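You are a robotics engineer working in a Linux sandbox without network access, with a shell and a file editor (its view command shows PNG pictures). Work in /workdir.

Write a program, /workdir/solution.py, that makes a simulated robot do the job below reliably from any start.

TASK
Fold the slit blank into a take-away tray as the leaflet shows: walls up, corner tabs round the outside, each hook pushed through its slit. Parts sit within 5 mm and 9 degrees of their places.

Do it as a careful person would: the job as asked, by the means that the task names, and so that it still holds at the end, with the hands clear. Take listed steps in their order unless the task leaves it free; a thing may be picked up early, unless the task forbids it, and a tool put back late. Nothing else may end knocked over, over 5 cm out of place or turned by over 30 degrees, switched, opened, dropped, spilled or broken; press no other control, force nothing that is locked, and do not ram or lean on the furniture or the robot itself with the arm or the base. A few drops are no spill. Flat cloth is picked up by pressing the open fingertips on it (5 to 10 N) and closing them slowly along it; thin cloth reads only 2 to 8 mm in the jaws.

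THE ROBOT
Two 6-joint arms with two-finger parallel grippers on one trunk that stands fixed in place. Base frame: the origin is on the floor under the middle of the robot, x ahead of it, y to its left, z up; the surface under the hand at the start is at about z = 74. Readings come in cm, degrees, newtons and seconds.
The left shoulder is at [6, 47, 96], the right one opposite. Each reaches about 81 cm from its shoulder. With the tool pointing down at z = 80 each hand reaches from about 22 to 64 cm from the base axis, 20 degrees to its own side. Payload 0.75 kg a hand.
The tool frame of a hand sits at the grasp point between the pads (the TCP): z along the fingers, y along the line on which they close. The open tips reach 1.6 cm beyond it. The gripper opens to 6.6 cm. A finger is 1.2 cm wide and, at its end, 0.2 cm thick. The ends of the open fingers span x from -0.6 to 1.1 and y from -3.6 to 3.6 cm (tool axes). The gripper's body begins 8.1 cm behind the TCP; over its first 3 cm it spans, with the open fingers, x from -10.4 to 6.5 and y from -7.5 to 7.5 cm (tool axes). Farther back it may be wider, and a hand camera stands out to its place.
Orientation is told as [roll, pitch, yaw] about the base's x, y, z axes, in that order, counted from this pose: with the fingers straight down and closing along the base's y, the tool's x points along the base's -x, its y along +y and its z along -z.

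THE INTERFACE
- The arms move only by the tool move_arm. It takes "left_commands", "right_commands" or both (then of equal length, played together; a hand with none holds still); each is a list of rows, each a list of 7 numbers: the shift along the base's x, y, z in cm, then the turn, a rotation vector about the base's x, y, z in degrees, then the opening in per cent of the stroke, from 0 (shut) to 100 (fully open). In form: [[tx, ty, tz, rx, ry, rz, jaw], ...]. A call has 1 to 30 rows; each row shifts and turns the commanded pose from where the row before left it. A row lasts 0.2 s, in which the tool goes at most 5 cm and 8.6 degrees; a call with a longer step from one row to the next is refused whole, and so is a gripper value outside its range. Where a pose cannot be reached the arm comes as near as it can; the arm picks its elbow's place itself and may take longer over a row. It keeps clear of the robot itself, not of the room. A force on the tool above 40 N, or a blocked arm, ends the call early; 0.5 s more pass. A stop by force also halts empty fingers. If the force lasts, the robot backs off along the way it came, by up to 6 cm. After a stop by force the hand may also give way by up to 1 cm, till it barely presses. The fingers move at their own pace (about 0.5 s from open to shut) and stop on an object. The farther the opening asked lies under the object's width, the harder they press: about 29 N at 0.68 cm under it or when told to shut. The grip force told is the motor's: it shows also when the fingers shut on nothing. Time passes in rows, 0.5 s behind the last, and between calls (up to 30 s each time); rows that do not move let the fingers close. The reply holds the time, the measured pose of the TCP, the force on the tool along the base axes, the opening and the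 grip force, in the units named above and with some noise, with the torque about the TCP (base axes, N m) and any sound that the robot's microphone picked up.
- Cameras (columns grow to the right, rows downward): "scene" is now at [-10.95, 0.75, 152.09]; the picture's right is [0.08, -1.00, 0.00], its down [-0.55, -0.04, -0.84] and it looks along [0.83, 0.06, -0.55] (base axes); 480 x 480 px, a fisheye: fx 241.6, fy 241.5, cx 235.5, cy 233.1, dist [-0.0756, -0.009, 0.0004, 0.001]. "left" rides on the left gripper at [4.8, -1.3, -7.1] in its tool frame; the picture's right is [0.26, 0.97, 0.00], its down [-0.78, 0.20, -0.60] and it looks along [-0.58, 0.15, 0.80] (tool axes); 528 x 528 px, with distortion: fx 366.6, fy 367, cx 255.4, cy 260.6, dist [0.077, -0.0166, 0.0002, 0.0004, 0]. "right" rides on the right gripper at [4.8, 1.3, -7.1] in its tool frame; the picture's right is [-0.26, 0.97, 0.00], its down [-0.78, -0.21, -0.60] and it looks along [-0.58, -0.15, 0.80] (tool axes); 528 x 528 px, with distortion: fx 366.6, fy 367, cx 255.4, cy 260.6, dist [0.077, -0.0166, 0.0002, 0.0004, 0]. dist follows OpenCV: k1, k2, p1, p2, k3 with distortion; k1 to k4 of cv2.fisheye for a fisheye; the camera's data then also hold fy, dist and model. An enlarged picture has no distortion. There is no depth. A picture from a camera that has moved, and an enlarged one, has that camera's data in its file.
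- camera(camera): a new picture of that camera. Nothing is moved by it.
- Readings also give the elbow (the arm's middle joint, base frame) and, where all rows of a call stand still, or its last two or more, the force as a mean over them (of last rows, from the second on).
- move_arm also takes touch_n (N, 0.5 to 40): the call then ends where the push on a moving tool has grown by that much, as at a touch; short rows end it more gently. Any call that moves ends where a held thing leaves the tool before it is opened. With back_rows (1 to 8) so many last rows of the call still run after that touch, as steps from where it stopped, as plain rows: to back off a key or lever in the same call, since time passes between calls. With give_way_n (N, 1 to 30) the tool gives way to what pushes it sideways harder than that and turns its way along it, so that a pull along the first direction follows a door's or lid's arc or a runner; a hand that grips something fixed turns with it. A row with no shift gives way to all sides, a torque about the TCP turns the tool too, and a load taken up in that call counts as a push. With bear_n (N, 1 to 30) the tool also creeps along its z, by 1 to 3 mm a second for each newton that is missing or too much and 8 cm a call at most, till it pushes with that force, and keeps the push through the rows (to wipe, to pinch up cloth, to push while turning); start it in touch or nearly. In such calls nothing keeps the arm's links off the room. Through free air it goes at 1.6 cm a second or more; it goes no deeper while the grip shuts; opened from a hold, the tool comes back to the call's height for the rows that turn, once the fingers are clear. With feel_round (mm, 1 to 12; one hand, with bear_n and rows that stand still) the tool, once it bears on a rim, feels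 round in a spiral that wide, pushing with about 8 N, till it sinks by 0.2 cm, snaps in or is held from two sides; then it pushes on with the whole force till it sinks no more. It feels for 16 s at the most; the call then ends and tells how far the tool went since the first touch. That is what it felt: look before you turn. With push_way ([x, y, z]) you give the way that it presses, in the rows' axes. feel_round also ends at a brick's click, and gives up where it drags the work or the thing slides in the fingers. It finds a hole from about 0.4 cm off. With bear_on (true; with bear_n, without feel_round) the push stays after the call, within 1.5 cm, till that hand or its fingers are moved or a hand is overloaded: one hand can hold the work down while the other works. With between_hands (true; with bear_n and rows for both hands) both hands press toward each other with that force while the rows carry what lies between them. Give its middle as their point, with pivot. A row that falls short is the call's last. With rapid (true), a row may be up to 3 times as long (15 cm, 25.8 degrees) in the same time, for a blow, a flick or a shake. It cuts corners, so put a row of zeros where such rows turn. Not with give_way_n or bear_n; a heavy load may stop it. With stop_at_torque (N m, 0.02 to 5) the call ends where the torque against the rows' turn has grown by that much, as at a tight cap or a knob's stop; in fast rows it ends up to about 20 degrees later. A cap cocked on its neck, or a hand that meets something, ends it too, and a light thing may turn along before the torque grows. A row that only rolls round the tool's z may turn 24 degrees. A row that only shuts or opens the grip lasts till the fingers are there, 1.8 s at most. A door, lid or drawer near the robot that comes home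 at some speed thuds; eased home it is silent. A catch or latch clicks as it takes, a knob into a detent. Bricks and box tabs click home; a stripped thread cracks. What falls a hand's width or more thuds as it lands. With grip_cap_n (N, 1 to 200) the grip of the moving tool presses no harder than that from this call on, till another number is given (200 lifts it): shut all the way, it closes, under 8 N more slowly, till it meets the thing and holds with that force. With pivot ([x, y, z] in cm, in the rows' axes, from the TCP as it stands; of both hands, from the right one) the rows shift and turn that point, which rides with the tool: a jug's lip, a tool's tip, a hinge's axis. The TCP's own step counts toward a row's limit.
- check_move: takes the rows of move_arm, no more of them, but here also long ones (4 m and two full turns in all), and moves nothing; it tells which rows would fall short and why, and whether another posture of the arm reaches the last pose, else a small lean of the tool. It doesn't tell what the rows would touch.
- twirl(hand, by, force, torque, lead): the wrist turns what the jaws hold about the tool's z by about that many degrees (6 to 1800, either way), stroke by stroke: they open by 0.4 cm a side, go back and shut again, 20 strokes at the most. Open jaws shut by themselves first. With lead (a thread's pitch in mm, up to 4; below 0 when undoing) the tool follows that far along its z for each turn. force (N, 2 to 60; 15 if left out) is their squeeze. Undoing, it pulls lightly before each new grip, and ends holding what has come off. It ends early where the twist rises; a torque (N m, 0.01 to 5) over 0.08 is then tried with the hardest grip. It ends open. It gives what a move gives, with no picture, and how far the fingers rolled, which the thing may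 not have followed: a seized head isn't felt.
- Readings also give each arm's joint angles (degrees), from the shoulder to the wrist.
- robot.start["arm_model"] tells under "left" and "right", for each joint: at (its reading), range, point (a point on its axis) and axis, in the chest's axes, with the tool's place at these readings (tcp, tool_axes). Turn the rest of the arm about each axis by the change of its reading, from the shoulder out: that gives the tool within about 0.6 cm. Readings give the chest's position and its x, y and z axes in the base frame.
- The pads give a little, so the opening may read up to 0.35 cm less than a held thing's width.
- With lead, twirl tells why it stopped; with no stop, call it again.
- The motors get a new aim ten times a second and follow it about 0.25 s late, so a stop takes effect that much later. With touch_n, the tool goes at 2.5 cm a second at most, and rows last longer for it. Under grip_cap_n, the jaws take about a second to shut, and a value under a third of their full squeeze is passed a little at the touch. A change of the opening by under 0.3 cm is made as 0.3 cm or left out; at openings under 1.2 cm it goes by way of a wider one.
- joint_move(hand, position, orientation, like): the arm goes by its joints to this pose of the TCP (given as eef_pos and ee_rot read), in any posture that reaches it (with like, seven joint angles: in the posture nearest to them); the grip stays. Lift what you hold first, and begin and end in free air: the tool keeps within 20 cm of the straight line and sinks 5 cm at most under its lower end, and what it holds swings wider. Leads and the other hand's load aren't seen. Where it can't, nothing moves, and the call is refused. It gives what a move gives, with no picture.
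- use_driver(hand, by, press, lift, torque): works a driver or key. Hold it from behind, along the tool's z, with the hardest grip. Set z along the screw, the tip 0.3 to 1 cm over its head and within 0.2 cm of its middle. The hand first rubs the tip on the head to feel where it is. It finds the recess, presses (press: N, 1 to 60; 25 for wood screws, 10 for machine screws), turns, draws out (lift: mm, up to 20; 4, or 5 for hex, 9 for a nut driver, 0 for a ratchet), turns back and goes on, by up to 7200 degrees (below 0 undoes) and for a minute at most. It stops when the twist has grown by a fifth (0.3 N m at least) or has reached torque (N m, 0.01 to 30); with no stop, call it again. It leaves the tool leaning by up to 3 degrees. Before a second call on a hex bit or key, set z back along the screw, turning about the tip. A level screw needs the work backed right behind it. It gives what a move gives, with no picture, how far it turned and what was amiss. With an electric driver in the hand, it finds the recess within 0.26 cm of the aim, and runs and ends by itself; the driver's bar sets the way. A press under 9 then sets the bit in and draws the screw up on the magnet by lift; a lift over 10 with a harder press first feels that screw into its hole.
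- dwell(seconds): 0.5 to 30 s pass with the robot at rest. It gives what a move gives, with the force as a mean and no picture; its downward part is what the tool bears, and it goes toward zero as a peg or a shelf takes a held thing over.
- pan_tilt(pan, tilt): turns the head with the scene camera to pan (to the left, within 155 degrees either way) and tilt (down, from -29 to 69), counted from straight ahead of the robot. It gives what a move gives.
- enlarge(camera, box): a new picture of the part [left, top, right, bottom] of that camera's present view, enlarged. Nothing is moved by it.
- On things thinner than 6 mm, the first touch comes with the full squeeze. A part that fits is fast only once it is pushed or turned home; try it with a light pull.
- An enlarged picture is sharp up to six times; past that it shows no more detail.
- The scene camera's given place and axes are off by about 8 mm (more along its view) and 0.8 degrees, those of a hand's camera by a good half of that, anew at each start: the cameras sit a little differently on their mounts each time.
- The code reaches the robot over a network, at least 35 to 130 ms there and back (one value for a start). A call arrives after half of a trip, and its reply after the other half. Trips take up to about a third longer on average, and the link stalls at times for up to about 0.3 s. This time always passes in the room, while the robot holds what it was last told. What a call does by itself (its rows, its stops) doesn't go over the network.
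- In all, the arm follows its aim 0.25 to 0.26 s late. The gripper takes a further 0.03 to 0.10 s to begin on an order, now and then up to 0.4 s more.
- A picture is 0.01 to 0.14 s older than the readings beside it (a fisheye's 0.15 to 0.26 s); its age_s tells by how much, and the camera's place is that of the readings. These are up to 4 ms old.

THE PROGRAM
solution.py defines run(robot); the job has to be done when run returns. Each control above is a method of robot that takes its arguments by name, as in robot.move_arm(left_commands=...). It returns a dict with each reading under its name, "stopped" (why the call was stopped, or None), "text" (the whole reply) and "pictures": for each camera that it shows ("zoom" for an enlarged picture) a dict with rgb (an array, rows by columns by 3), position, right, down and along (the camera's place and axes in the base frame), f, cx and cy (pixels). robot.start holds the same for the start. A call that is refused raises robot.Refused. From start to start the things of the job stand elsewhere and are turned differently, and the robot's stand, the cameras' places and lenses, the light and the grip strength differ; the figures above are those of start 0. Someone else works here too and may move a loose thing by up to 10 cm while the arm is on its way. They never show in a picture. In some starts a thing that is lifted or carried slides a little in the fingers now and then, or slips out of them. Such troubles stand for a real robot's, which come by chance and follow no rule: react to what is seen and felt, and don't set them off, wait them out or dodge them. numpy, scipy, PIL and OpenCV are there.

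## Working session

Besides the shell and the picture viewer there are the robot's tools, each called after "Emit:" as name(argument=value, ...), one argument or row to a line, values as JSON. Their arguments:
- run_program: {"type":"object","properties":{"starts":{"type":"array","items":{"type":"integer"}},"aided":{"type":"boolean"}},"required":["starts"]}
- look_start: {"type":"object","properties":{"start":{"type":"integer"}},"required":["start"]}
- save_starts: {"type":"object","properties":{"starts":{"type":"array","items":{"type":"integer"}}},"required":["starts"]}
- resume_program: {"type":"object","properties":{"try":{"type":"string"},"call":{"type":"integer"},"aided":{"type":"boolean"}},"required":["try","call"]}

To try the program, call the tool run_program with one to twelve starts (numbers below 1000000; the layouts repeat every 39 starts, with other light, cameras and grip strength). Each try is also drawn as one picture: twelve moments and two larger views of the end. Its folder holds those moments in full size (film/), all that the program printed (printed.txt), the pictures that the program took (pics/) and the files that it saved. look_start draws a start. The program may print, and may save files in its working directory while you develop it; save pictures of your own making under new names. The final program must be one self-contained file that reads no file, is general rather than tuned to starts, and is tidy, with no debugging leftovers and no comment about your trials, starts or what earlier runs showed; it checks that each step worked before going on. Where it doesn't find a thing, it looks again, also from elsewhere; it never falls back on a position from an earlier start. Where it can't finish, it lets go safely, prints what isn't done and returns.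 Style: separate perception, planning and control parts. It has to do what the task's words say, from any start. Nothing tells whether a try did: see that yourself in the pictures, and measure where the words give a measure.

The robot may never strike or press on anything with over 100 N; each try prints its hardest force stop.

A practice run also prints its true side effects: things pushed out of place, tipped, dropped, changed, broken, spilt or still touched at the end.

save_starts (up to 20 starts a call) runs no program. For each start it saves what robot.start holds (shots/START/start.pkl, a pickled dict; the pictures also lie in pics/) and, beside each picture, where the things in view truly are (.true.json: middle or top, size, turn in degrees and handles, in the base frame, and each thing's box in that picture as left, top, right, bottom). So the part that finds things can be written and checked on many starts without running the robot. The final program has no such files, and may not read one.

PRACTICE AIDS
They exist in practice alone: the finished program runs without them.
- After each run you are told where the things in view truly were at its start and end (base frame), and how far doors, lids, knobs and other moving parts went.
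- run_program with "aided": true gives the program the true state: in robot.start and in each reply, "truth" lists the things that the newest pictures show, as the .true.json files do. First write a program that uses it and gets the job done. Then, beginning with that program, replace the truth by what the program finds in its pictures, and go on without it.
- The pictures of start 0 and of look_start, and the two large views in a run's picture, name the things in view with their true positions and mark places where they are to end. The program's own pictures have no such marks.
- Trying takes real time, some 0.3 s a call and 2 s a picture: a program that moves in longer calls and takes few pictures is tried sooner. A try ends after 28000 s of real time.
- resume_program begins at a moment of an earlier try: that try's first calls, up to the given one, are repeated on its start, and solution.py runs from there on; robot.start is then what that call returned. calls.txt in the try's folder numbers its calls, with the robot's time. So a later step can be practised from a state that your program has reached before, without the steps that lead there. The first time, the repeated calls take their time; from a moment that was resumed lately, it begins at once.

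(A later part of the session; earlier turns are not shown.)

```bash
cd /workdir && cat src/f_plan.py
```

```text
# ---------------------------------------------------------------- planning: what one hand does
# Poses are given in the blank's frame. A stance is a pose together with an opening of the jaws.

CREASED = 22.0          # a wall that stands this steep can be taken by its faces
LOOK_HEIGHT = 6.5
GIVE = 0.09             # cm by which a hand is aimed beyond a surface for each newton


def tool_at(spot, heading, lean=0.0, point=TIP):
    """The pose with a point of the tool on a spot, its camera toward the heading and its body leaning toward +x."""
    R = turn((0, 1, 0), lean) @ turn(UP, heading + 180) @ TOOL_DOWN
    return pose(R, np.asarray(spot, float) - R @ point)


def at_height(T, height):
    return raised(T, height - apply(T, TIP)[2])


def crease_frame(wall, along):
    """On the table under a wall's crease: x points outward, y along the crease."""
    panel = PANELS[wall]
    return pose(np.column_stack([panel.outward, -panel.axis, UP]), panel.crease * vec(1, 1, 0) - panel.axis * along)


def swing(wall, degrees):
    """The turn about a wall's crease, in the sense in which the wall goes up."""
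    return about(PANELS[wall].crease, PANELS[wall].axis, degrees)


def springs_back_to(degrees):
    return 0.57 * degrees - 2


class Role:
    """One hand's part in a step."""
    drawback = 0.0
    bears_on_table = True

    def stances(self, angles):
        """The stances that span the motion; the first is the one in which the hand meets the blank."""
        raise NotImplementedError


class Press(Role):
    """Shut fingertips on the base, to slide the blank."""
    NEWTONS = 6

    def __init__(self, spot, heading, lean):
        outward = pose(turn(UP, 0 if spot[0] > 0 else 180), (*spot, CARD))
        self.pose = outward @ tool_at((0, 0, 0), heading, lean)
        self.drawback = lean / 100 + abs(spot[1]) / 50 + 0.3 * (heading == 180)

    def stances(self, angles):
        return [(raised(self.pose, -self.NEWTONS * GIVE), 0), (at_height(self.pose, LOOK_HEIGHT), STROKE)]


class Pin(Role):
    """Shut fingertips that keep a wall flat on the table, close to its crease."""
    NEWTONS = 16

    def __init__(self, wall, along, heading, lean):
        self.wall = wall
        self.pose = crease_frame(wall, along) @ tool_at((1.3 if heading == 180 else 1.1, 0, CARD), heading, lean)
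        self.drawback = (15 - lean) / 40 + 0.3 * (heading == 180) + abs(along) / (12 if wall in ENDS else 80)

    def stances(self, angles):
        return [(raised(self.pose, -self.NEWTONS * GIVE), 0), (at_height(self.pose, LOOK_HEIGHT), STROKE)]


class Pinch(Role):
    """A light grip across the strip between a slit and the rim of a flat end wall."""
    WIDTH = END_HALF_WIDTH - SLIT[3]

    def __init__(self, wall, side):
        self.wall = wall
        frame = crease_frame(wall, side * (END_HALF_WIDTH - self.WIDTH / 2))
        self.holding = frame @ tool_at(((SLIT[0] + SLIT[1]) / 2 - END_CREASE, 0, 0), 0)

    def stances(self, angles):
        return [(self.holding, self.WIDTH + 1), (at_height(self.holding, LOOK_HEIGHT), STROKE)]


class Clamp(Role):
    """The jaws shut round a creased wall and so stand it upright."""
    DEPTH, ALIGNED = 2.6, 84.0

    def __init__(self, wall, along, heading, lean=0.0):
        self.wall, self.frame, self.heading, self.lean = wall, crease_frame(wall, along), heading, lean
        self.holding = self.closing(90)[-1][0]
        self.drawback = abs(lean) / 8

    def closing(self, first):
        """Stances in which the outer pad carries the wall's rim and the inner tip touches its face."""
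        last, stances = self.ALIGNED - self.lean, []
        angles = ramp(min(first, last), last, 3)
        depths = np.minimum(self.DEPTH, WALL * sin(angles[0] + self.lean) - 0.14 + (angles - angles[0]) / 180)
        gaps = (depths * cos(angles + self.lean) + CARD) / sin(angles + self.lean) - PAD_SLOPE * depths
        up, out = vec(sin(self.lean), 0, cos(self.lean)), vec(cos(self.lean), 0, -sin(self.lean))
        for gap in np.linspace(gaps[0], gaps[-1], max(1, int((gaps[0] - gaps[-1]) / JAW_STEP)) + 1):
            angle, depth = (np.interp(-gap, -gaps, values) for values in (angles, depths))
            rim = vec(WALL * cos(angle) + CARD / 2 * sin(angle), 0, WALL * sin(angle) + CARD / 2 * (1 - cos(angle)))
            spot = rim - depth * up - (PAD_SLOPE * depth + gap / 2) * out
            stances.append((self.frame @ tool_at(spot, self.heading, self.lean), gap))
        return stances

    def stances(self, angles):
        T, gap = self.closing(angles[self.wall])[0]
        return [(T, gap + 1.6), (at_height(T, LOOK_HEIGHT), STROKE), (self.holding, 4.5)]


class Brace(Clamp):
    """A clamp that leans a side wall against the end walls."""
    LEAN = 8.0

    def stances(self, angles):
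        return super().stances(angles) + [(swing(self.wall, self.LEAN + self.lean) @ self.holding, 4.5)]


class Lift(Role):
    """A grip that tips the whole blank up about the crease of a pinned wall."""

    def __init__(self, grip, wall, top, follow):
        self.grip, self.wall, self.top, self.follow = grip, wall, top, follow
        self.drawback = grip.drawback + (58 - top) / 16

    def lifted(self, T, angle):
        """Where a pose gets to with the blank; the hand takes only a share of the turn."""
        tip = apply(T, TIP)
        moved = apply(swing(self.wall, -angle), tip)
        return about(moved, PANELS[self.wall].axis, -angle * self.follow) @ pose(None, moved - tip) @ T

    def stances(self, angles):
        gap = Pinch.WIDTH if isinstance(self.grip, Pinch) else 0
        return self.grip.stances(angles) + [(self.lifted(self.grip.holding, angle), gap)
                                            for angle in (10, 30, self.top)]


class Overfold(Role):
    """One finger of the open hand lays a wall right over, so that it springs back to upright."""
    LEAN, RADIUS, DEPTH = 12.0, 2.9, 1.1

    def __init__(self, wall, along, heading):
        self.wall, self.frame, self.heading = wall, crease_frame(wall, along), heading
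        self.finger = TIP + vec(0, np.sign(heading) * STROKE / 2, 0)
        self.viewing = self.frame @ tool_at((-5, 0, LOOK_HEIGHT), heading, self.LEAN / 2)
        self.drawback = abs(along) / 20

    def pushing(self, angle, gap=0.0):
        if angle < 84 - self.LEAN:
            out = WALL * cos(angle) + CARD / 2 * sin(angle) - self.DEPTH * sin(self.LEAN + 5)
            height = max(0.3, WALL * sin(angle) + CARD / 2 - self.DEPTH * cos(self.LEAN + 5))
        else:
            out = self.RADIUS * cos(angle) + CARD / 2 * sin(angle)
            height = self.RADIUS * sin(angle) + CARD / 2 * (1 - cos(angle))
        return self.frame @ tool_at((out + gap, 0, height), self.heading, self.LEAN, self.finger)

    def stances(self, angles):
        first = self.pushing(angles[self.wall], 1.3)
        return [(T, STROKE) for T in (first, at_height(first, LOOK_HEIGHT), self.pushing(170), self.viewing)]


class CornerRole(Role):
    """Work with an upright tool at the upright crease of a tab or a hook."""
    bears_on_table = False
    PART, HEIGHT, BEST_FACING = None, 0.0, 1

    def __init__(self, corner, facing):
        self.corner, self.facing = corner, facing
        self.flap, self.sense = (self.PART, *corner), -corner[0] * corner[1]
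        self.drawback = 0.3 * (facing != self.BEST_FACING)

    def frame(self, angles):
        """On the table under the crease; x points along the panel that carries the flap."""
        panel = PANELS[self.flap]
        parent = fold(angles.values())[panel.parent]
        way = parent[:3, :3] @ panel.outward
        return pose(turn(UP, arctan(way[1], way[0])), apply(parent, panel.crease) * vec(1, 1, 0))

    def placed(self, angles, angle, contact, spin, offset):
        """The tool, spun toward the fold, at an offset (its own axes) from a contact given in the flap's axes."""
        spot = turn(UP, angle) @ vec(*contact, self.HEIGHT) + turn(UP, spin) @ vec(*offset, 0)
        return self.frame(angles) @ tool_at(spot * vec(1, self.sense, 1), self.sense * spin + 90 - 90 * self.facing)


class Twist(CornerRole):
    """Takes a hook by its faces and turns it in."""
    PART, HEIGHT, BEST_FACING, TOP = "hook", 1.9, -1, 100.0

    def turning(self, angles, angle):
        return self.placed(angles, angle, (0.61 + 1.7 * EDGE_SLOPE[-self.facing], 0), angle, (0, 0))

    def stances(self, angles):
        first = self.turning(angles, angles[self.flap])
        return [(first, 3.5), (at_height(first, LOOK_HEIGHT), STROKE),
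                (self.turning(angles, 55), 1.5), (self.turning(angles, self.TOP), 0)]


class Curl(CornerRole):
    """Folds a half-bent hook flat onto its tab, so that it springs back to square."""
    PART, HEIGHT, BEST_FACING, OPENING, CAUGHT = "hook", 1.7, -1, 1.45, 122.0

    def pushing(self, angles, angle, gap=0.0):
        depth, opening = 2.6 - self.HEIGHT, np.interp(angle, (self.CAUGHT, 180), (self.OPENING, 0))
        offset = TIP_HALF_WIDTH + EDGE_SLOPE[-self.facing] * depth, -opening / 2 - PAD_SLOPE * depth
        return self.placed(angles, angle, (0.72, -CARD / 2 - gap), np.interp(angle, (90, 125, 180), (-25, -12, 0)), offset)

    def stances(self, angles):
        first = self.pushing(angles, angles[self.flap], 0.6)
        return [(first, self.OPENING), (at_height(first, LOOK_HEIGHT), STROKE), (self.pushing(angles, 180), 3)]


class Tuck(CornerRole):
    """Swings a tab round the end wall and squeezes the two together, which drives the hook through its slit."""
    PART, HEIGHT, BEST_FACING, OPENING = "tab", 2.2, 1, 5.0

    def pushing(self, angles, angle, gap=0.0, opening=OPENING):
        depth = 3.6 - self.HEIGHT
        offset = -TIP_HALF_WIDTH - EDGE_SLOPE[self.facing] * depth, opening / 2 + PAD_SLOPE * depth * (angle < 80)
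        return self.placed(angles, angle, (2.35, -CARD / 2 - gap), 90 - 0.45 * (90 - angle), offset)

    def stances(self, angles):
        first = self.pushing(angles, angles[self.flap], 0.7)
        return [(first, self.OPENING), (at_height(first, LOOK_HEIGHT), STROKE),
                (self.pushing(angles, 90), self.OPENING), (self.pushing(angles, 90, opening=0), 4)]


# ---------------------------------------------------------------- planning: the steps and their order

def rim_points(angles):
    frames = fold(angles.values())
    return np.vstack([apply(frames[flap], PANELS[flap].rims[0][::2]) for flap in FLAPS])


class Step:
    """Roles for the hand that holds and for the hand that works, and the room that the blank takes up meanwhile."""

    def __init__(self, name, holders, workers, angles, upright=None, tipped=None):
        self.name, self.holders, self.workers, self.angles = name, holders, workers, angles
        self.held_angles = {**angles, upright: 90.0} if upright else angles
        shapes = [rim_points(angles), rim_points(self.held_angles)]
        for angle in (10, 20, 35, 58) if tipped else ():
            shapes.append(apply(swing(tipped, -angle), rim_points({**self.held_angles, tipped: angle})))
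        self.shape = np.vstack(shapes)


def pressing_roles(hand, angles):
    k = 1 if hand == "right" else -1
    return [Press((11.5 * k, y), heading, lean) for y in (0, -7, 7) for heading in (0, 90, -90, 180)
            for lean in ((0, 10, 20) if angles["end", k] < 45 else (0, 10))]


def clamps(kind, wall, alongs, angles):
    return [kind(wall, along, heading, lean) for along in alongs for heading in (90, -90)
            for lean in ((0, -3, -6) if wall in SIDES else (0,)) if angles[wall] + lean >= CREASED]


def creasing_steps(wall, angles):
    kind, k = wall
    name, opposite, tops = "crease the " + NAMES[wall], (kind, -k), (58, 52)
    reach = 5 if wall in ENDS else 8
    pins = [Pin(wall, along * share, heading, lean) for along in (-reach, 0, reach) for heading, lean, share in
            ((90, 15, 1), (-90, 15, 1), (90, 9, 1), (-90, 9, 1), (180, -3, 0.75))]
    if wall in ENDS and angles[opposite] < CREASED:
        lifts = [Lift(Pinch(opposite, side), wall, top, 0.3) for side in (1, -1) for top in (58, 52)]
        return [Step(name, lifts, pins, angles, tipped=wall)]
    grips = clamps(Clamp, opposite, (-5, 0, 5) if wall in ENDS else (-8, -4, 4, 8), angles)
    steps = [Step(name, [Lift(grip, wall, top, 0) for grip in grips for top in tops], pins, angles, opposite, wall)]
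    if wall in SIDES:
        grips = [grip for end in ENDS for grip in clamps(Clamp, end, [-5 * k * end[1]], angles)]
        lifts = [Lift(grip, wall, top, follow) for grip in grips for top in tops for follow in (1, 0.75, 0.5)]
        steps.insert(0, Step(name, lifts, pins, angles, tipped=wall))
    return steps


def overfolding_step(wall, angles):
    return Step("stand up the " + NAMES[wall], clamps(Clamp, ("end", -wall[1]), (0, -4, 4), angles),
                [Overfold(wall, along, heading) for along in (0, -4, 4) for heading in (90, -90)],
                angles, ("end", -wall[1]))


def raising_step(wall, angles):
    return Step("raise the " + NAMES[wall], clamps(Brace, wall, (-4, 4, -9, 9), angles), [], angles, wall)


def corner_step(corner, angles, tries):
    """The next step at a loose corner; after each try at squaring its hook, a little less will do."""
    wall, hook = ("side", corner[1]), ("hook", *corner)
    names = {kind: "%s the %s" % (verb, NAMES[hook]) for kind, verb in ((Twist, "bend"), (Curl, "square"), (Tuck, "push in"))}
    kind = Twist if angles[hook] < 38 else Curl if angles[hook] < 90 - 2.5 * tries[names[Curl]] else Tuck
    return Step(names[kind], clamps(Brace, wall, corner[0] * corner[1] * vec(4, 8, -3), angles),
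                [kind(corner, facing) for facing in (1, -1)], angles, wall)


def locked(corner, angles):
    """Only its hook can keep a tab this far round."""
    return angles[("tab", *corner)] > 72 and angles["side", corner[1]] > 75


def open_steps(angles, tries):
    """The steps that may come next, in groups; a later group is for when there is no room for the earlier ones."""
    loose = [corner for corner in CORNERS if not locked(corner, angles)]
    flat = [wall for wall in ENDS if angles[wall] < CREASED]
    low = [wall for wall in ENDS if angles[wall] < 85 and (wall[1], 1) in loose and (wall[1], -1) in loose]
    if low and not flat:
        return [[overfolding_step(wall, angles) for wall in low]]
    groups = [[step for wall in flat or SIDES if angles[wall] < CREASED for step in creasing_steps(wall, angles)]]
    if not flat:
        groups.append([raising_step(wall, angles) for wall in SIDES if CREASED <= angles[wall] < 40])
        groups += [[corner_step(corner, angles, tries) for corner in loose if (angles[("hook", *corner)] > 20) == begun]
                   for begun in (True, False)]
    return [group for group in groups if group]


# ---------------------------------------------------------------- planning: who does what, and where

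Plan = namedtuple("Plan", "merit margin step place hand holder worker")


class Planner:
    """Chooses roles and a place for the blank that leave most room. Margins are in cm, beyond a safety gap."""
    REACH, HAND_GAP, LEAST_MARGIN, SLIDING_ERROR = 58.5, 2.0, -0.6, 0.8
    BACKGROUND = 2.5    # a hand's camera needs so much table round the work
    PLACES = grid(np.arange(27, 50.1, 1.0), np.arange(-20, 20.1, 2.0), np.arange(-126, -53, 6.0))

    def __init__(self, kinematics, room):
        self.kinematics, self.room = kinematics, room
        self.failures = {hand: [] for hand in HANDS}

    @staticmethod
    def balls(hand, stances):
        return np.vstack([np.c_[apply(T, balls[:, :3]), balls[:, 3]]
                          for T, opening in stances for balls in [hand_balls(hand, opening)]])

    def margins(self, hand, role, angles, frames):
        """For each pose of the blank: how far a role keeps from the arm's limits and from the things around."""
        stances = role.stances(angles)
        tips = apply(frames, [apply(stances[0][0], TIP)])[:, 0]
        joints, reach = self.kinematics[hand].solve_many(frames[:, None] @ np.array([T for T, _ in stances]))
        spin = joints[:, :1, 5] + wrap(joints[..., 5] - joints[:, :1, 5])
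        margins = np.min([self.REACH - reach, (164 - np.abs(spin)) / 5, (joints[..., 4] - 15) / 5,
                          (110 - np.abs(joints[..., 3])) / 5], axis=(0, 2))
        margins = np.minimum(margins, (self.room.table_margin(tips, trusting=True) - self.BACKGROUND) / 2)
        if role.bears_on_table:
            margins = np.minimum(margins, self.room.table_margin(tips) - 1)
        balls, near = self.balls(hand, stances), margins > self.LEAST_MARGIN
        clear = self.room.clearance(apply(frames[near], balls[:, :3])) - balls[:, 3]
        margins[near] = np.minimum(margins[near], clear.min(axis=1))
        return margins, balls

    def drawbacks(self, hand, role, angles, frames):
        """For each pose of the blank: what speaks against a role, such as that it has failed about there."""
        poses = frames @ role.stances(angles)[0][0]
        return role.drawback + sum(0.5 * (np.abs(poses - T) < (0.2, 0.2, 0.2, 2.5)).all(axis=(1, 2)) for T in self.failures[hand])

    def gap(self, balls):
        """The margin between the two hands, whose arms must not cross."""
        left, right = balls["left"], balls["right"]
        apart = cdist(left[:, :3], right[:, :3]) - left[:, 3:] - right[:, 3]
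        return min(apart.min() - self.HAND_GAP, right[:, 0].mean() - left[:, 0].mean() - 6)

    @staticmethod
    def merit(margin):
        return np.interp(margin, (-3, -0.3, 0, 0.6, 3), (-20, -0.9, 0, 0.5, 0.7))

    def room_for(self, shape, frames):
        """For each pose of the blank: how far its shape keeps from the things around, and its middle from the rim."""
        return np.minimum(self.room.clearance(apply(frames, shape), light=True).min(axis=1),
                          self.room.table_margin(frames[:, :3, 3]) - 7)

    def overhang(self, angles, places):
        """By how much the blank stands out over the table's rim at each place."""
        rim = rim_points(angles)
        corners = apply(on_table(places), rim[ConvexHull(rim[:, :2]).vertices])
        return np.maximum(0, -self.room.table_margin(corners, trusting=True).min(axis=-1))

    @staticmethod
    def distance(places, place):
        return np.linalg.norm(np.subtract(places, place) * vec(1, 1, 0.3), axis=-1)

    def cast(self, step, places, costs=0.0, error=0.0, holding=None):
        """The best plan for a step at one of these places, or None."""
        frames = on_table(places)
        room = np.full(len(places), np.inf) if holding else self.room_for(step.shape, frames)
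        keep = room > self.LEAST_MARGIN
        places, frames, room, costs = places[keep], frames[keep], room[keep], np.broadcast_to(costs, keep.shape)[keep]
        best, costs = None, costs + self.overhang(step.angles, places) / 20
        for hand in ([holding.hand] if holding else HANDS) if keep.any() else ():
            workers = [(role, *self.margins(other(hand), role, step.held_angles, frames),
                        self.drawbacks(other(hand), role, step.held_angles, frames)) for role in step.workers]
            for holder in [holding.holder] if holding else step.holders:
                held, balls = self.margins(hand, holder, step.angles, frames)
                held = room if holding else np.minimum(held, room)
                against = costs + self.drawbacks(hand, holder, step.angles, frames)
                for worker, worked, other_balls, drawbacks in workers or [(None, np.inf, None, 0)]:
                    margin = np.minimum(held, worked)
                    if worker and margin.max() > self.LEAST_MARGIN:
                        gap = self.gap({hand: balls, other(hand): other_balls})
                        margin = np.minimum(margin, gap + error * (gap > self.LEAST_MARGIN / 2))
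                    merit = np.maximum(self.merit(margin - error), self.merit(margin) - 1.5) - against - drawbacks
                    k = merit.argmax()
                    if margin[k] > self.LEAST_MARGIN + error / 2 and (best is None or merit[k] > best.merit):
                        best = Plan(merit[k], margin[k], step, places[k] if error else None, hand, holder, worker)
        return best

    def choose(self, groups, place, sliding_cost):
        """The plan for the next step; it names a place if the blank has to be slid there first."""
        found = []
        for steps in filter(None, groups):
            plans = [plan for step in steps for plan in [self.cast(step, place[None])] if plan]
            if not any(plan.merit > 0.6 - sliding_cost for plan in plans):
                places = self.places(steps[0].angles)
                costs = sliding_cost + self.distance(places, place) / 60
                plans += [plan for step in steps for plan in [self.cast(step, places, costs, self.SLIDING_ERROR)] if plan]
            if plans:
                found.append(max(plans, key=lambda plan: plan.merit))
                if found[-1].margin > 0:
                    break
        return max(found, key=lambda plan: plan.merit, default=None)

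    def places(self, angles):
        """The places to which both hands can slide the blank."""
        places = self.PLACES
        for hand in HANDS:
            beyond = np.ones(len(places), bool)
            for role in pressing_roles(hand, angles):
                beyond[beyond] = self.margins(hand, role, angles, on_table(places[beyond]))[0] < 0.5
            places = places[~beyond]
        return places

    def resting_place(self, angles, place):
        """The nearest place at which the whole tray stands on the table."""
        places = np.vstack([self.places(angles), place])
        cramped = np.minimum(self.room_for(rim_points(angles), on_table(places)) - 1, 0)
        return places[np.argmin(self.distance(places, place) + 20 * (self.overhang(angles, places) - cramped))]

    def way(self, angles, start, goal):
        """The places through which to slide the blank: straight on, or by a detour if the leaflet is in the way."""
        rim = rim_points(angles)

        def cost(stops):
            path = np.vstack([np.linspace(a, b, 24 // (len(stops) - 1)) for a, b in zip(stops, stops[1:])])
            length = self.distance(stops[1:], stops[:-1]).sum()
            return (length + len(stops)) / 400 - np.minimum(self.room_for(rim, on_table(path)), 0).mean()

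        stops = start + grid(*[np.linspace(0, 1, 4)] * 3) * (goal - start)
        stops = np.vstack([stops, np.c_[np.maximum(stops[:, 0] - 4, 30), stops[:, 1:]]])
        return min([[start, goal]] + [[start, stop, goal] for stop in stops], key=cost)

    def presses(self, angles, way):
        """By hand, where to press so as to slide the blank through these places; one hand if only one reaches."""
        options = {}
        for hand in HANDS:
            rated = [(role, *self.margins(hand, role, angles, on_table(way))) for role in pressing_roles(hand, angles)]
            options[hand] = [(self.merit(margin.min()) - np.max(self.drawbacks(hand, role, angles, on_table(way))), role, balls)
                             for role, margin, balls in rated if margin.min() > self.LEAST_MARGIN]
        pairs = [(left[0] + right[0], {"left": left[1], "right": right[1]}) for left in options["left"]
                 for right in options["right"] if self.gap({"left": left[2], "right": right[2]}) > 0]
        singles = [(merit, {hand: role}) for hand in HANDS for merit, role, _ in options[hand]]
        return max(pairs or singles, key=lambda option: option[0], default=(0, {}))[1]

    def slide(self, angles, start, goal):
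        """The way and the presses for a slide; only its first part if the hands have to be set anew after that."""
        way = self.way(angles, start, goal)
        return max([(part, self.presses(angles, part)) for part in (way, [start, (start + way[1]) / 2])],
                   key=lambda option: len(option[1]))
```

```bash
cd /workdir && cat src/h_skills.py
```

```text
# ---------------------------------------------------------------- control: skills

class Skills:
    """Carries out the roles. Each skill looks before it touches and raises Trouble where it fails."""

    def __init__(self, rig, eyes):
        self.rig, self.eyes, self.belief = rig, eyes, rig.belief

    def angle(self, flap):
        return self.belief.angles()[flap]

    def approach(self, hand, T):
        self.rig.travel(hand, at_height(T, LOOK_HEIGHT))
        self.eyes.look(hand)

    def look_from(self, hand, T, opening=None):
        self.rig.follow(hand, [T], opening)
        self.eyes.look(hand)

    def touched(self, doubt, *flaps):
        """The blank and these flaps may have given a little."""
        self.belief.loosen(Belief.PLACE, doubt * vec(1, 1, 4))
        self.belief.loosen([self.belief.index(flap) for flap in flaps], 3)

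    def check_grip(self, hand, flap):
        if not 0.04 < self.rig.arms[hand].opening < 0.45:
            raise Trouble("the %s hand has not got the %s by its faces" % (hand, NAMES[flap]))

    def let_go(self, hand):
        arm = self.rig.arms[hand]
        if np.any(arm.load):
            self.rig.lead(hand, [arm.joints] * 2, free=False, loose=True)
        if arm.opening < 3.5:
            self.rig.grip(hand, max(3.5, arm.opening + 0.7), grip_cap_n=200)
        self.rig.rise(hand, LOOK_HEIGHT)

    def press(self, hand, role):
        self.approach(hand, role.pose)
        self.rig.follow(hand, [raised(role.pose, 5), raised(role.pose, 2)], 0, speed=1)
        self.rig.land(hand, role.pose, within=0.3)
        self.rig.bear(hand, 4)
        self.rig.bear(hand, role.NEWTONS)

    def unpress(self, hand):
        rig, T = self.rig, self.rig.tool(hand)
        rig.follow(hand, [T @ pose(None, -UP)], speed=0.3, free=False)
        rig.follow(hand, [raised(T @ pose(None, -UP), LOOK_HEIGHT - 1)])

    def drag(self, hands, goal):
        """Slides the blank straight to a place under the pressed fingertips."""
        rig = self.rig
        start, back = self.belief.place(), inverse(on_table(self.belief.place()))
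        count = int(max(8, np.linalg.norm((goal - start) * vec(2, 2, 0.5))))
        moves, aims = back @ on_table(np.linspace(start, goal, count + 1)[1:]), {}
        for hand in hands:
            arm, tip = rig.arms[hand], rig.tip(hand)
            arm.goal = arm.joints.copy()
            path = rig.route(hand, moves @ rig.tool(hand))
            load = rig.load_for(hand, Press.NEWTONS * (0.4 * unit(apply(moves[-1], tip) - tip) - UP))
            aims[hand] = arm.aims_for(path[:2], load, False) + arm.aims_for(path[2:], load, False)
        rig.send(aims, {hand: [0] * count for hand in hands})
        self.belief.x[Belief.PLACE] = goal

    def slide(self, hands, way):
        for place in way[1:]:
            self.drag(hands, place)
        for hand in hands:
            self.rig.bear(hand, 3)
        for hand in hands:
            self.unpress(hand)

    def pinch(self, hand, role):
        rig = self.rig
        self.approach(hand, role.holding)
        self.look_from(hand, raised(role.holding, 2.5))
        self.look_from(hand, raised(role.holding, 1.2), role.WIDTH + 0.38)
        rig.land(hand, role.holding, within=0.05)
        rig.grip(hand, 0, grip_cap_n=4)
        rig.rest(1)
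        if abs(rig.arms[hand].opening - role.WIDTH) > 0.2:
            raise Trouble("the fingertips missed the strip beside the slit")

    def clamp(self, hand, role):
        rig = self.rig
        self.approach(hand, role.closing(self.angle(role.wall))[0][0])
        if self.angle(role.wall) + role.lean < CREASED:
            raise Trouble("the %s lies too flat to be taken" % NAMES[role.wall])
        poses, gaps = zip(*role.closing(self.angle(role.wall)))
        jaws = [gap - 0.35 if gap > 0.35 + JAW_STEP else 0 for gap in gaps]
        rig.follow(hand, [at_height(poses[0], WALL * sin(self.angle(role.wall)) + 1.5)], max(3, gaps[0] + 1.5))
        rig.follow(hand, [raised(poses[0], 0.6)])
        rig.follow(hand, poses[:1])
        rig.grip(hand, jaws[0])
        rig.lead(hand, [rig.joints_for(hand, T, rig.arms[hand].joints) for T in poses[1:]], jaws[1:], free=False, loose=True)
        rig.grip(hand, 0)
        self.belief.expect(role.wall, np.clip(self.angle(role.wall), 83 - role.lean, 92 - role.lean), 3)
        self.check_grip(hand, role.wall)
        rig.bear(hand, 2, sink=0.2)
        self.touched(0.4)
        self.belief.feel(hand, rig.arms[hand].joints, role.wall)

    def brace(self, hand, role):
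        self.clamp(hand, role)
        self.rig.arms[hand].goal, T = self.rig.arms[hand].joints.copy(), self.rig.tool(hand)
        self.rig.follow(hand, [swing(role.wall, angle) @ T for angle in np.linspace(0, role.LEAN + role.lean, 4)[1:]], free=False)
        self.rig.bear(hand, 4, sink=0.3)
        self.belief.expect(role.wall, 90, 1.5)
        self.touched(0.3)

    def crease(self, hand, lift, pin):
        """Tips the blank up while the other hand pins a wall to the table."""
        rig, wall = self.rig, lift.wall
        rig.arms[hand].goal, T = rig.arms[hand].joints.copy(), rig.tool(hand)
        rest = springs_back_to(lift.top)
        for flap in [wall] + [("tab", wall[1], k) for k in (1, -1) if wall in ENDS]:
            self.belief.expect(flap, rest - 3, 7)
        rig.follow(hand, [lift.lifted(T, angle) for angle in np.r_[0.2, 0.4, 0.7, ramp(1, lift.top, 1.5)]],
                   free=False, force=0.7 * UP)
        rig.rest(3)
        rig.follow(hand, [lift.lifted(T, angle) for angle in ramp(lift.top, rest, 3)], free=False)
        self.unpress(other(hand))
        rig.follow(hand, [lift.lifted(T, angle) for angle in ramp(rest, 0, 2)], free=False, loose=True)
        self.touched(0.8)
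        self.look_from(other(hand), at_height(pin.pose, LOOK_HEIGHT), STROKE)
        if self.angle(wall) < CREASED:
            raise Trouble("the %s took too little of a crease" % NAMES[wall])

    def overfold(self, hand, role):
        rig = self.rig
        self.approach(hand, role.pushing(self.angle(role.wall), 1.3))
        for top, newtons in ((170, 2.5), (176, 5)):
            first = self.angle(role.wall)
            beside = role.pushing(first, 1.2)
            rig.follow(hand, [at_height(beside, LOOK_HEIGHT), raised(beside, 0.8)])
            rig.follow(hand, [beside])
            self.belief.expect(role.wall, 92, 5)
            for low, high in ((min(first, 89), 90), (90, top)):
                rig.follow(hand, [role.pushing(angle) for angle in ramp(low, high, 5)], free=False,
                           point=role.finger, force=role.frame[:3, :3] @ vec(-sin(high), 0, cos(high)) * newtons)
            rig.rest(2)
            rig.follow(hand, [role.pushing(angle) for angle in ramp(top, 75, 12)]
                       + [at_height(role.pushing(75), LOOK_HEIGHT)], free=False)
            self.touched(0.3)
            self.look_from(hand, role.viewing)
            if self.angle(role.wall) > 90:
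                return
        if self.angle(role.wall) < 85:
            raise Trouble("the %s does not stay up" % NAMES[role.wall])

    def inspect_corner(self, hand, role):
        """Looks down on a corner's tab and hook."""
        self.rig.rise(hand, 5)
        self.touched(0.15, ("tab", *role.corner))
        spot = apply(fold(self.belief.x[Belief.ANGLES])[("hook", *role.corner)], PANELS[("hook", *role.corner)].crease)
        T = self.rig.tool(hand)
        self.look_from(hand, at_height(pose(T[:3, :3], spot - 1.5 * T[:3, 0]), 5), STROKE)

    def twist(self, hand, role):
        rig = self.rig

        def ready():
            return role.turning(self.belief.angles(), self.angle(role.flap))

        self.approach(hand, ready())
        self.look_from(hand, at_height(ready(), 4.5))
        self.look_from(hand, ready(), 3.5)
        rig.settle(hand, ready())
        rig.grip(hand, 0)
        self.check_grip(hand, role.flap)
        angles = self.belief.angles()
        self.belief.expect(role.flap, 52, 10)
        rig.follow(hand, [role.turning(angles, angle) for angle in ramp(angles[role.flap], role.TOP, 6)], free=False)
        rig.rest(2)
        rig.follow(hand, [role.turning(angles, angle) for angle in ramp(role.TOP, 58, 6)], free=False, loose=True)
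        rig.grip(hand, 1.5)
        self.inspect_corner(hand, role)

    def curl(self, hand, role):
        rig = self.rig

        def ready(gap):
            return role.pushing(self.belief.angles(), self.angle(role.flap), gap)

        self.approach(hand, ready(0.6))
        rig.follow(hand, [at_height(ready(0.6), 4.2)], role.OPENING)
        self.look_from(hand, ready(0.6))
        rig.settle(hand, ready(0.25))
        angles = self.belief.angles()
        inward = -role.frame(angles)[:3, 0]
        self.belief.expect(role.flap, 92, 6)
        for low, high in ((min(angles[role.flap], 89), 90), (90, role.CAUGHT)):
            rig.follow(hand, [role.pushing(angles, angle) for angle in np.linspace(low, high, 5)],
                       free=False, force=1.5 * inward, loose=True)
        rig.follow(hand, [role.pushing(angles, angle) for angle in np.linspace(role.CAUGHT, 180, 4)[1:]], 0,
                   free=False, force=inward, loose=True, grip_cap_n=15)
        rig.grip(hand, 3, grip_cap_n=200)
        self.inspect_corner(hand, role)

    def tuck(self, hand, role):
        rig = self.rig

        def ready():
            return role.pushing(self.belief.angles(), self.angle(role.flap), 0.7)

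        self.approach(hand, ready())
        rig.grip(hand, role.OPENING)
        self.look_from(hand, ready())
        angles, clicks = self.belief.angles(), rig.clicks
        for low, high in ((min(angles[role.flap], 64), 65), (65, 82), (82, 90)):
            rig.follow(hand, [role.pushing(angles, angle) for angle in ramp(low, high, 4)], free=False, loose=True)
        gaps = np.linspace(role.OPENING, 0.45, 8)[1:]
        path = [rig.joints_for(hand, role.pushing(angles, 90, opening=gap), rig.arms[hand].joints) for gap in gaps]
        rig.lead(hand, path, gaps * (gaps > 0.5), free=False, loose=True)
        self.belief.expect(role.flap, *((88, 4) if rig.clicks > clicks else (50, 12)))
        rig.grip(hand, 4)
        self.touched(0, ("end", role.corner[0]))
        self.inspect_corner(hand, role)


# ---------------------------------------------------------------- control: the job

class Job:
    """Looks at how far the tray has got, does the next step, and so on; a step that fails is tried again."""
    TRIES, ROUNDS = 7, 90

    def __init__(self, robot):
        self.faults = (Trouble, robot.Refused)
        self.rig = Rig(robot)
        self.eyes, self.belief = Eyes(self.rig), self.rig.belief
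        self.skills = Skills(self.rig, self.eyes)
        self.planner = Planner(self.belief.kinematics, self.eyes.room)
        self.tries, self.slides = Counter(), 0

    def get_ready(self):
        unsure = [hand for hand in HANDS if not self.eyes.calibrate(hand)]
        self.clear_hands()
        for hand in unsure:
            self.eyes.calibrate(hand)

    def clear_hands(self, order=HANDS):
        for action in (self.skills.let_go, self.rig.park):
            for hand in order:
                for _ in range(3):
                    try:
                        action(hand)
                        break
                    except self.faults as fault:
                        print("While clearing the %s hand: %s" % (hand, fault))

    @contextmanager
    def blaming(self, hand, role):
        """Leaves the planner a note of where a hand was if its part goes wrong."""
        failures = self.planner.failures[hand]
        failures.append(self.belief.blank() @ role.stances(self.belief.angles())[0][0])
        yield
        failures.pop()

    def slide(self, goal):
        way, presses = self.planner.slide(self.belief.angles(), self.belief.place(), goal)
        try:
            for hand, role in presses.items():
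                with self.blaming(hand, role):
                    self.skills.press(hand, role)
            self.skills.slide(list(presses), way)
        finally:
            self.clear_hands()

    def carry_out(self, plan):
        skills, grip = self.skills, getattr(plan.holder, "grip", plan.holder)
        before = skills.angle(grip.wall)
        self.tries[plan.step.name] += 1
        try:
            with self.blaming(plan.hand, grip):
                {Pinch: skills.pinch, Clamp: skills.clamp, Brace: skills.brace}[type(grip)](plan.hand, grip)
            sequel = plan
            while sequel and sequel.worker:
                with self.blaming(other(plan.hand), sequel.worker):
                    self.work_on(sequel)
                    sequel = self.sequel(sequel)
        finally:
            self.clear_hands((other(plan.hand), plan.hand))
            tied = any(locked(corner, self.belief.angles()) for corner in CORNERS if ("side", corner[1]) == grip.wall)
            if skills.angle(grip.wall) > 70:
                self.belief.expect(grip.wall, *((88, 2) if tied else (before, 2) if before > 70 else (50, 5)))

    def work_on(self, plan):
        skills, hand = self.skills, other(plan.hand)
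        {Pin: skills.press, Overfold: skills.overfold, Twist: skills.twist, Curl: skills.curl,
         Tuck: skills.tuck}[type(plan.worker)](hand, plan.worker)
        if isinstance(plan.holder, Lift):
            skills.crease(plan.hand, plan.holder, plan.worker)

    def sequel(self, plan):
        """The next step at the same corner, if the last one worked and the holding hand can stay as it is."""
        angles = self.belief.angles()
        if not isinstance(plan.worker, CornerRole) or locked(plan.worker.corner, angles):
            return None
        step = corner_step(plan.worker.corner, angles, self.tries)
        if step.name == plan.step.name:
            raise Trouble("the %s has not gone far enough" % NAMES[plan.worker.flap])
        plan = self.planner.cast(step, self.belief.place()[None], holding=plan)
        if plan is None or plan.margin < 0 or self.tries[step.name] >= self.TRIES:
            return None
        self.tries[step.name] += 1
        return plan

    def advance(self):
        """Does one step, or slides the blank to where it can be done; False when there is none left to try."""
        if not self.eyes.survey():
            print("The blank is not to be seen.")
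            return False
        angles, place = self.belief.angles(), self.belief.place()
        groups = [[step for step in steps if self.tries[step.name] < self.TRIES] for steps in open_steps(angles, self.tries)]
        plan = self.planner.choose(groups, place, 0.8 * (1 + self.slides))
        if plan and plan.place is None:
            self.slides = 0
            self.carry_out(plan)
        elif self.slides < self.TRIES and (plan or self.planner.overhang(angles, place) > 1.5):
            self.slides += 1
            self.slide(plan.place if plan else self.planner.resting_place(angles, place))
        else:
            return False
        return True

    def work(self):
        for _ in range(self.ROUNDS):
            try:
                if not self.advance():
                    break
            except self.faults as fault:
                print("Trying again:", fault)

    def report(self):
        angles = self.belief.angles()
        amiss = ["the %s is not upright" % NAMES[wall] for wall in ENDS + SIDES if abs(angles[wall] - 90) > 9]
        amiss += ["the %s is not in its slit" % NAMES[("hook", *corner)] for corner in CORNERS if not locked(corner, angles)]
        print("Not done: " + "; ".join(amiss) if amiss else "The tray is folded and all four hooks hold.")


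def run(robot):
    job = Job(robot)
    job.get_ready()
    job.work()
    job.report()
```

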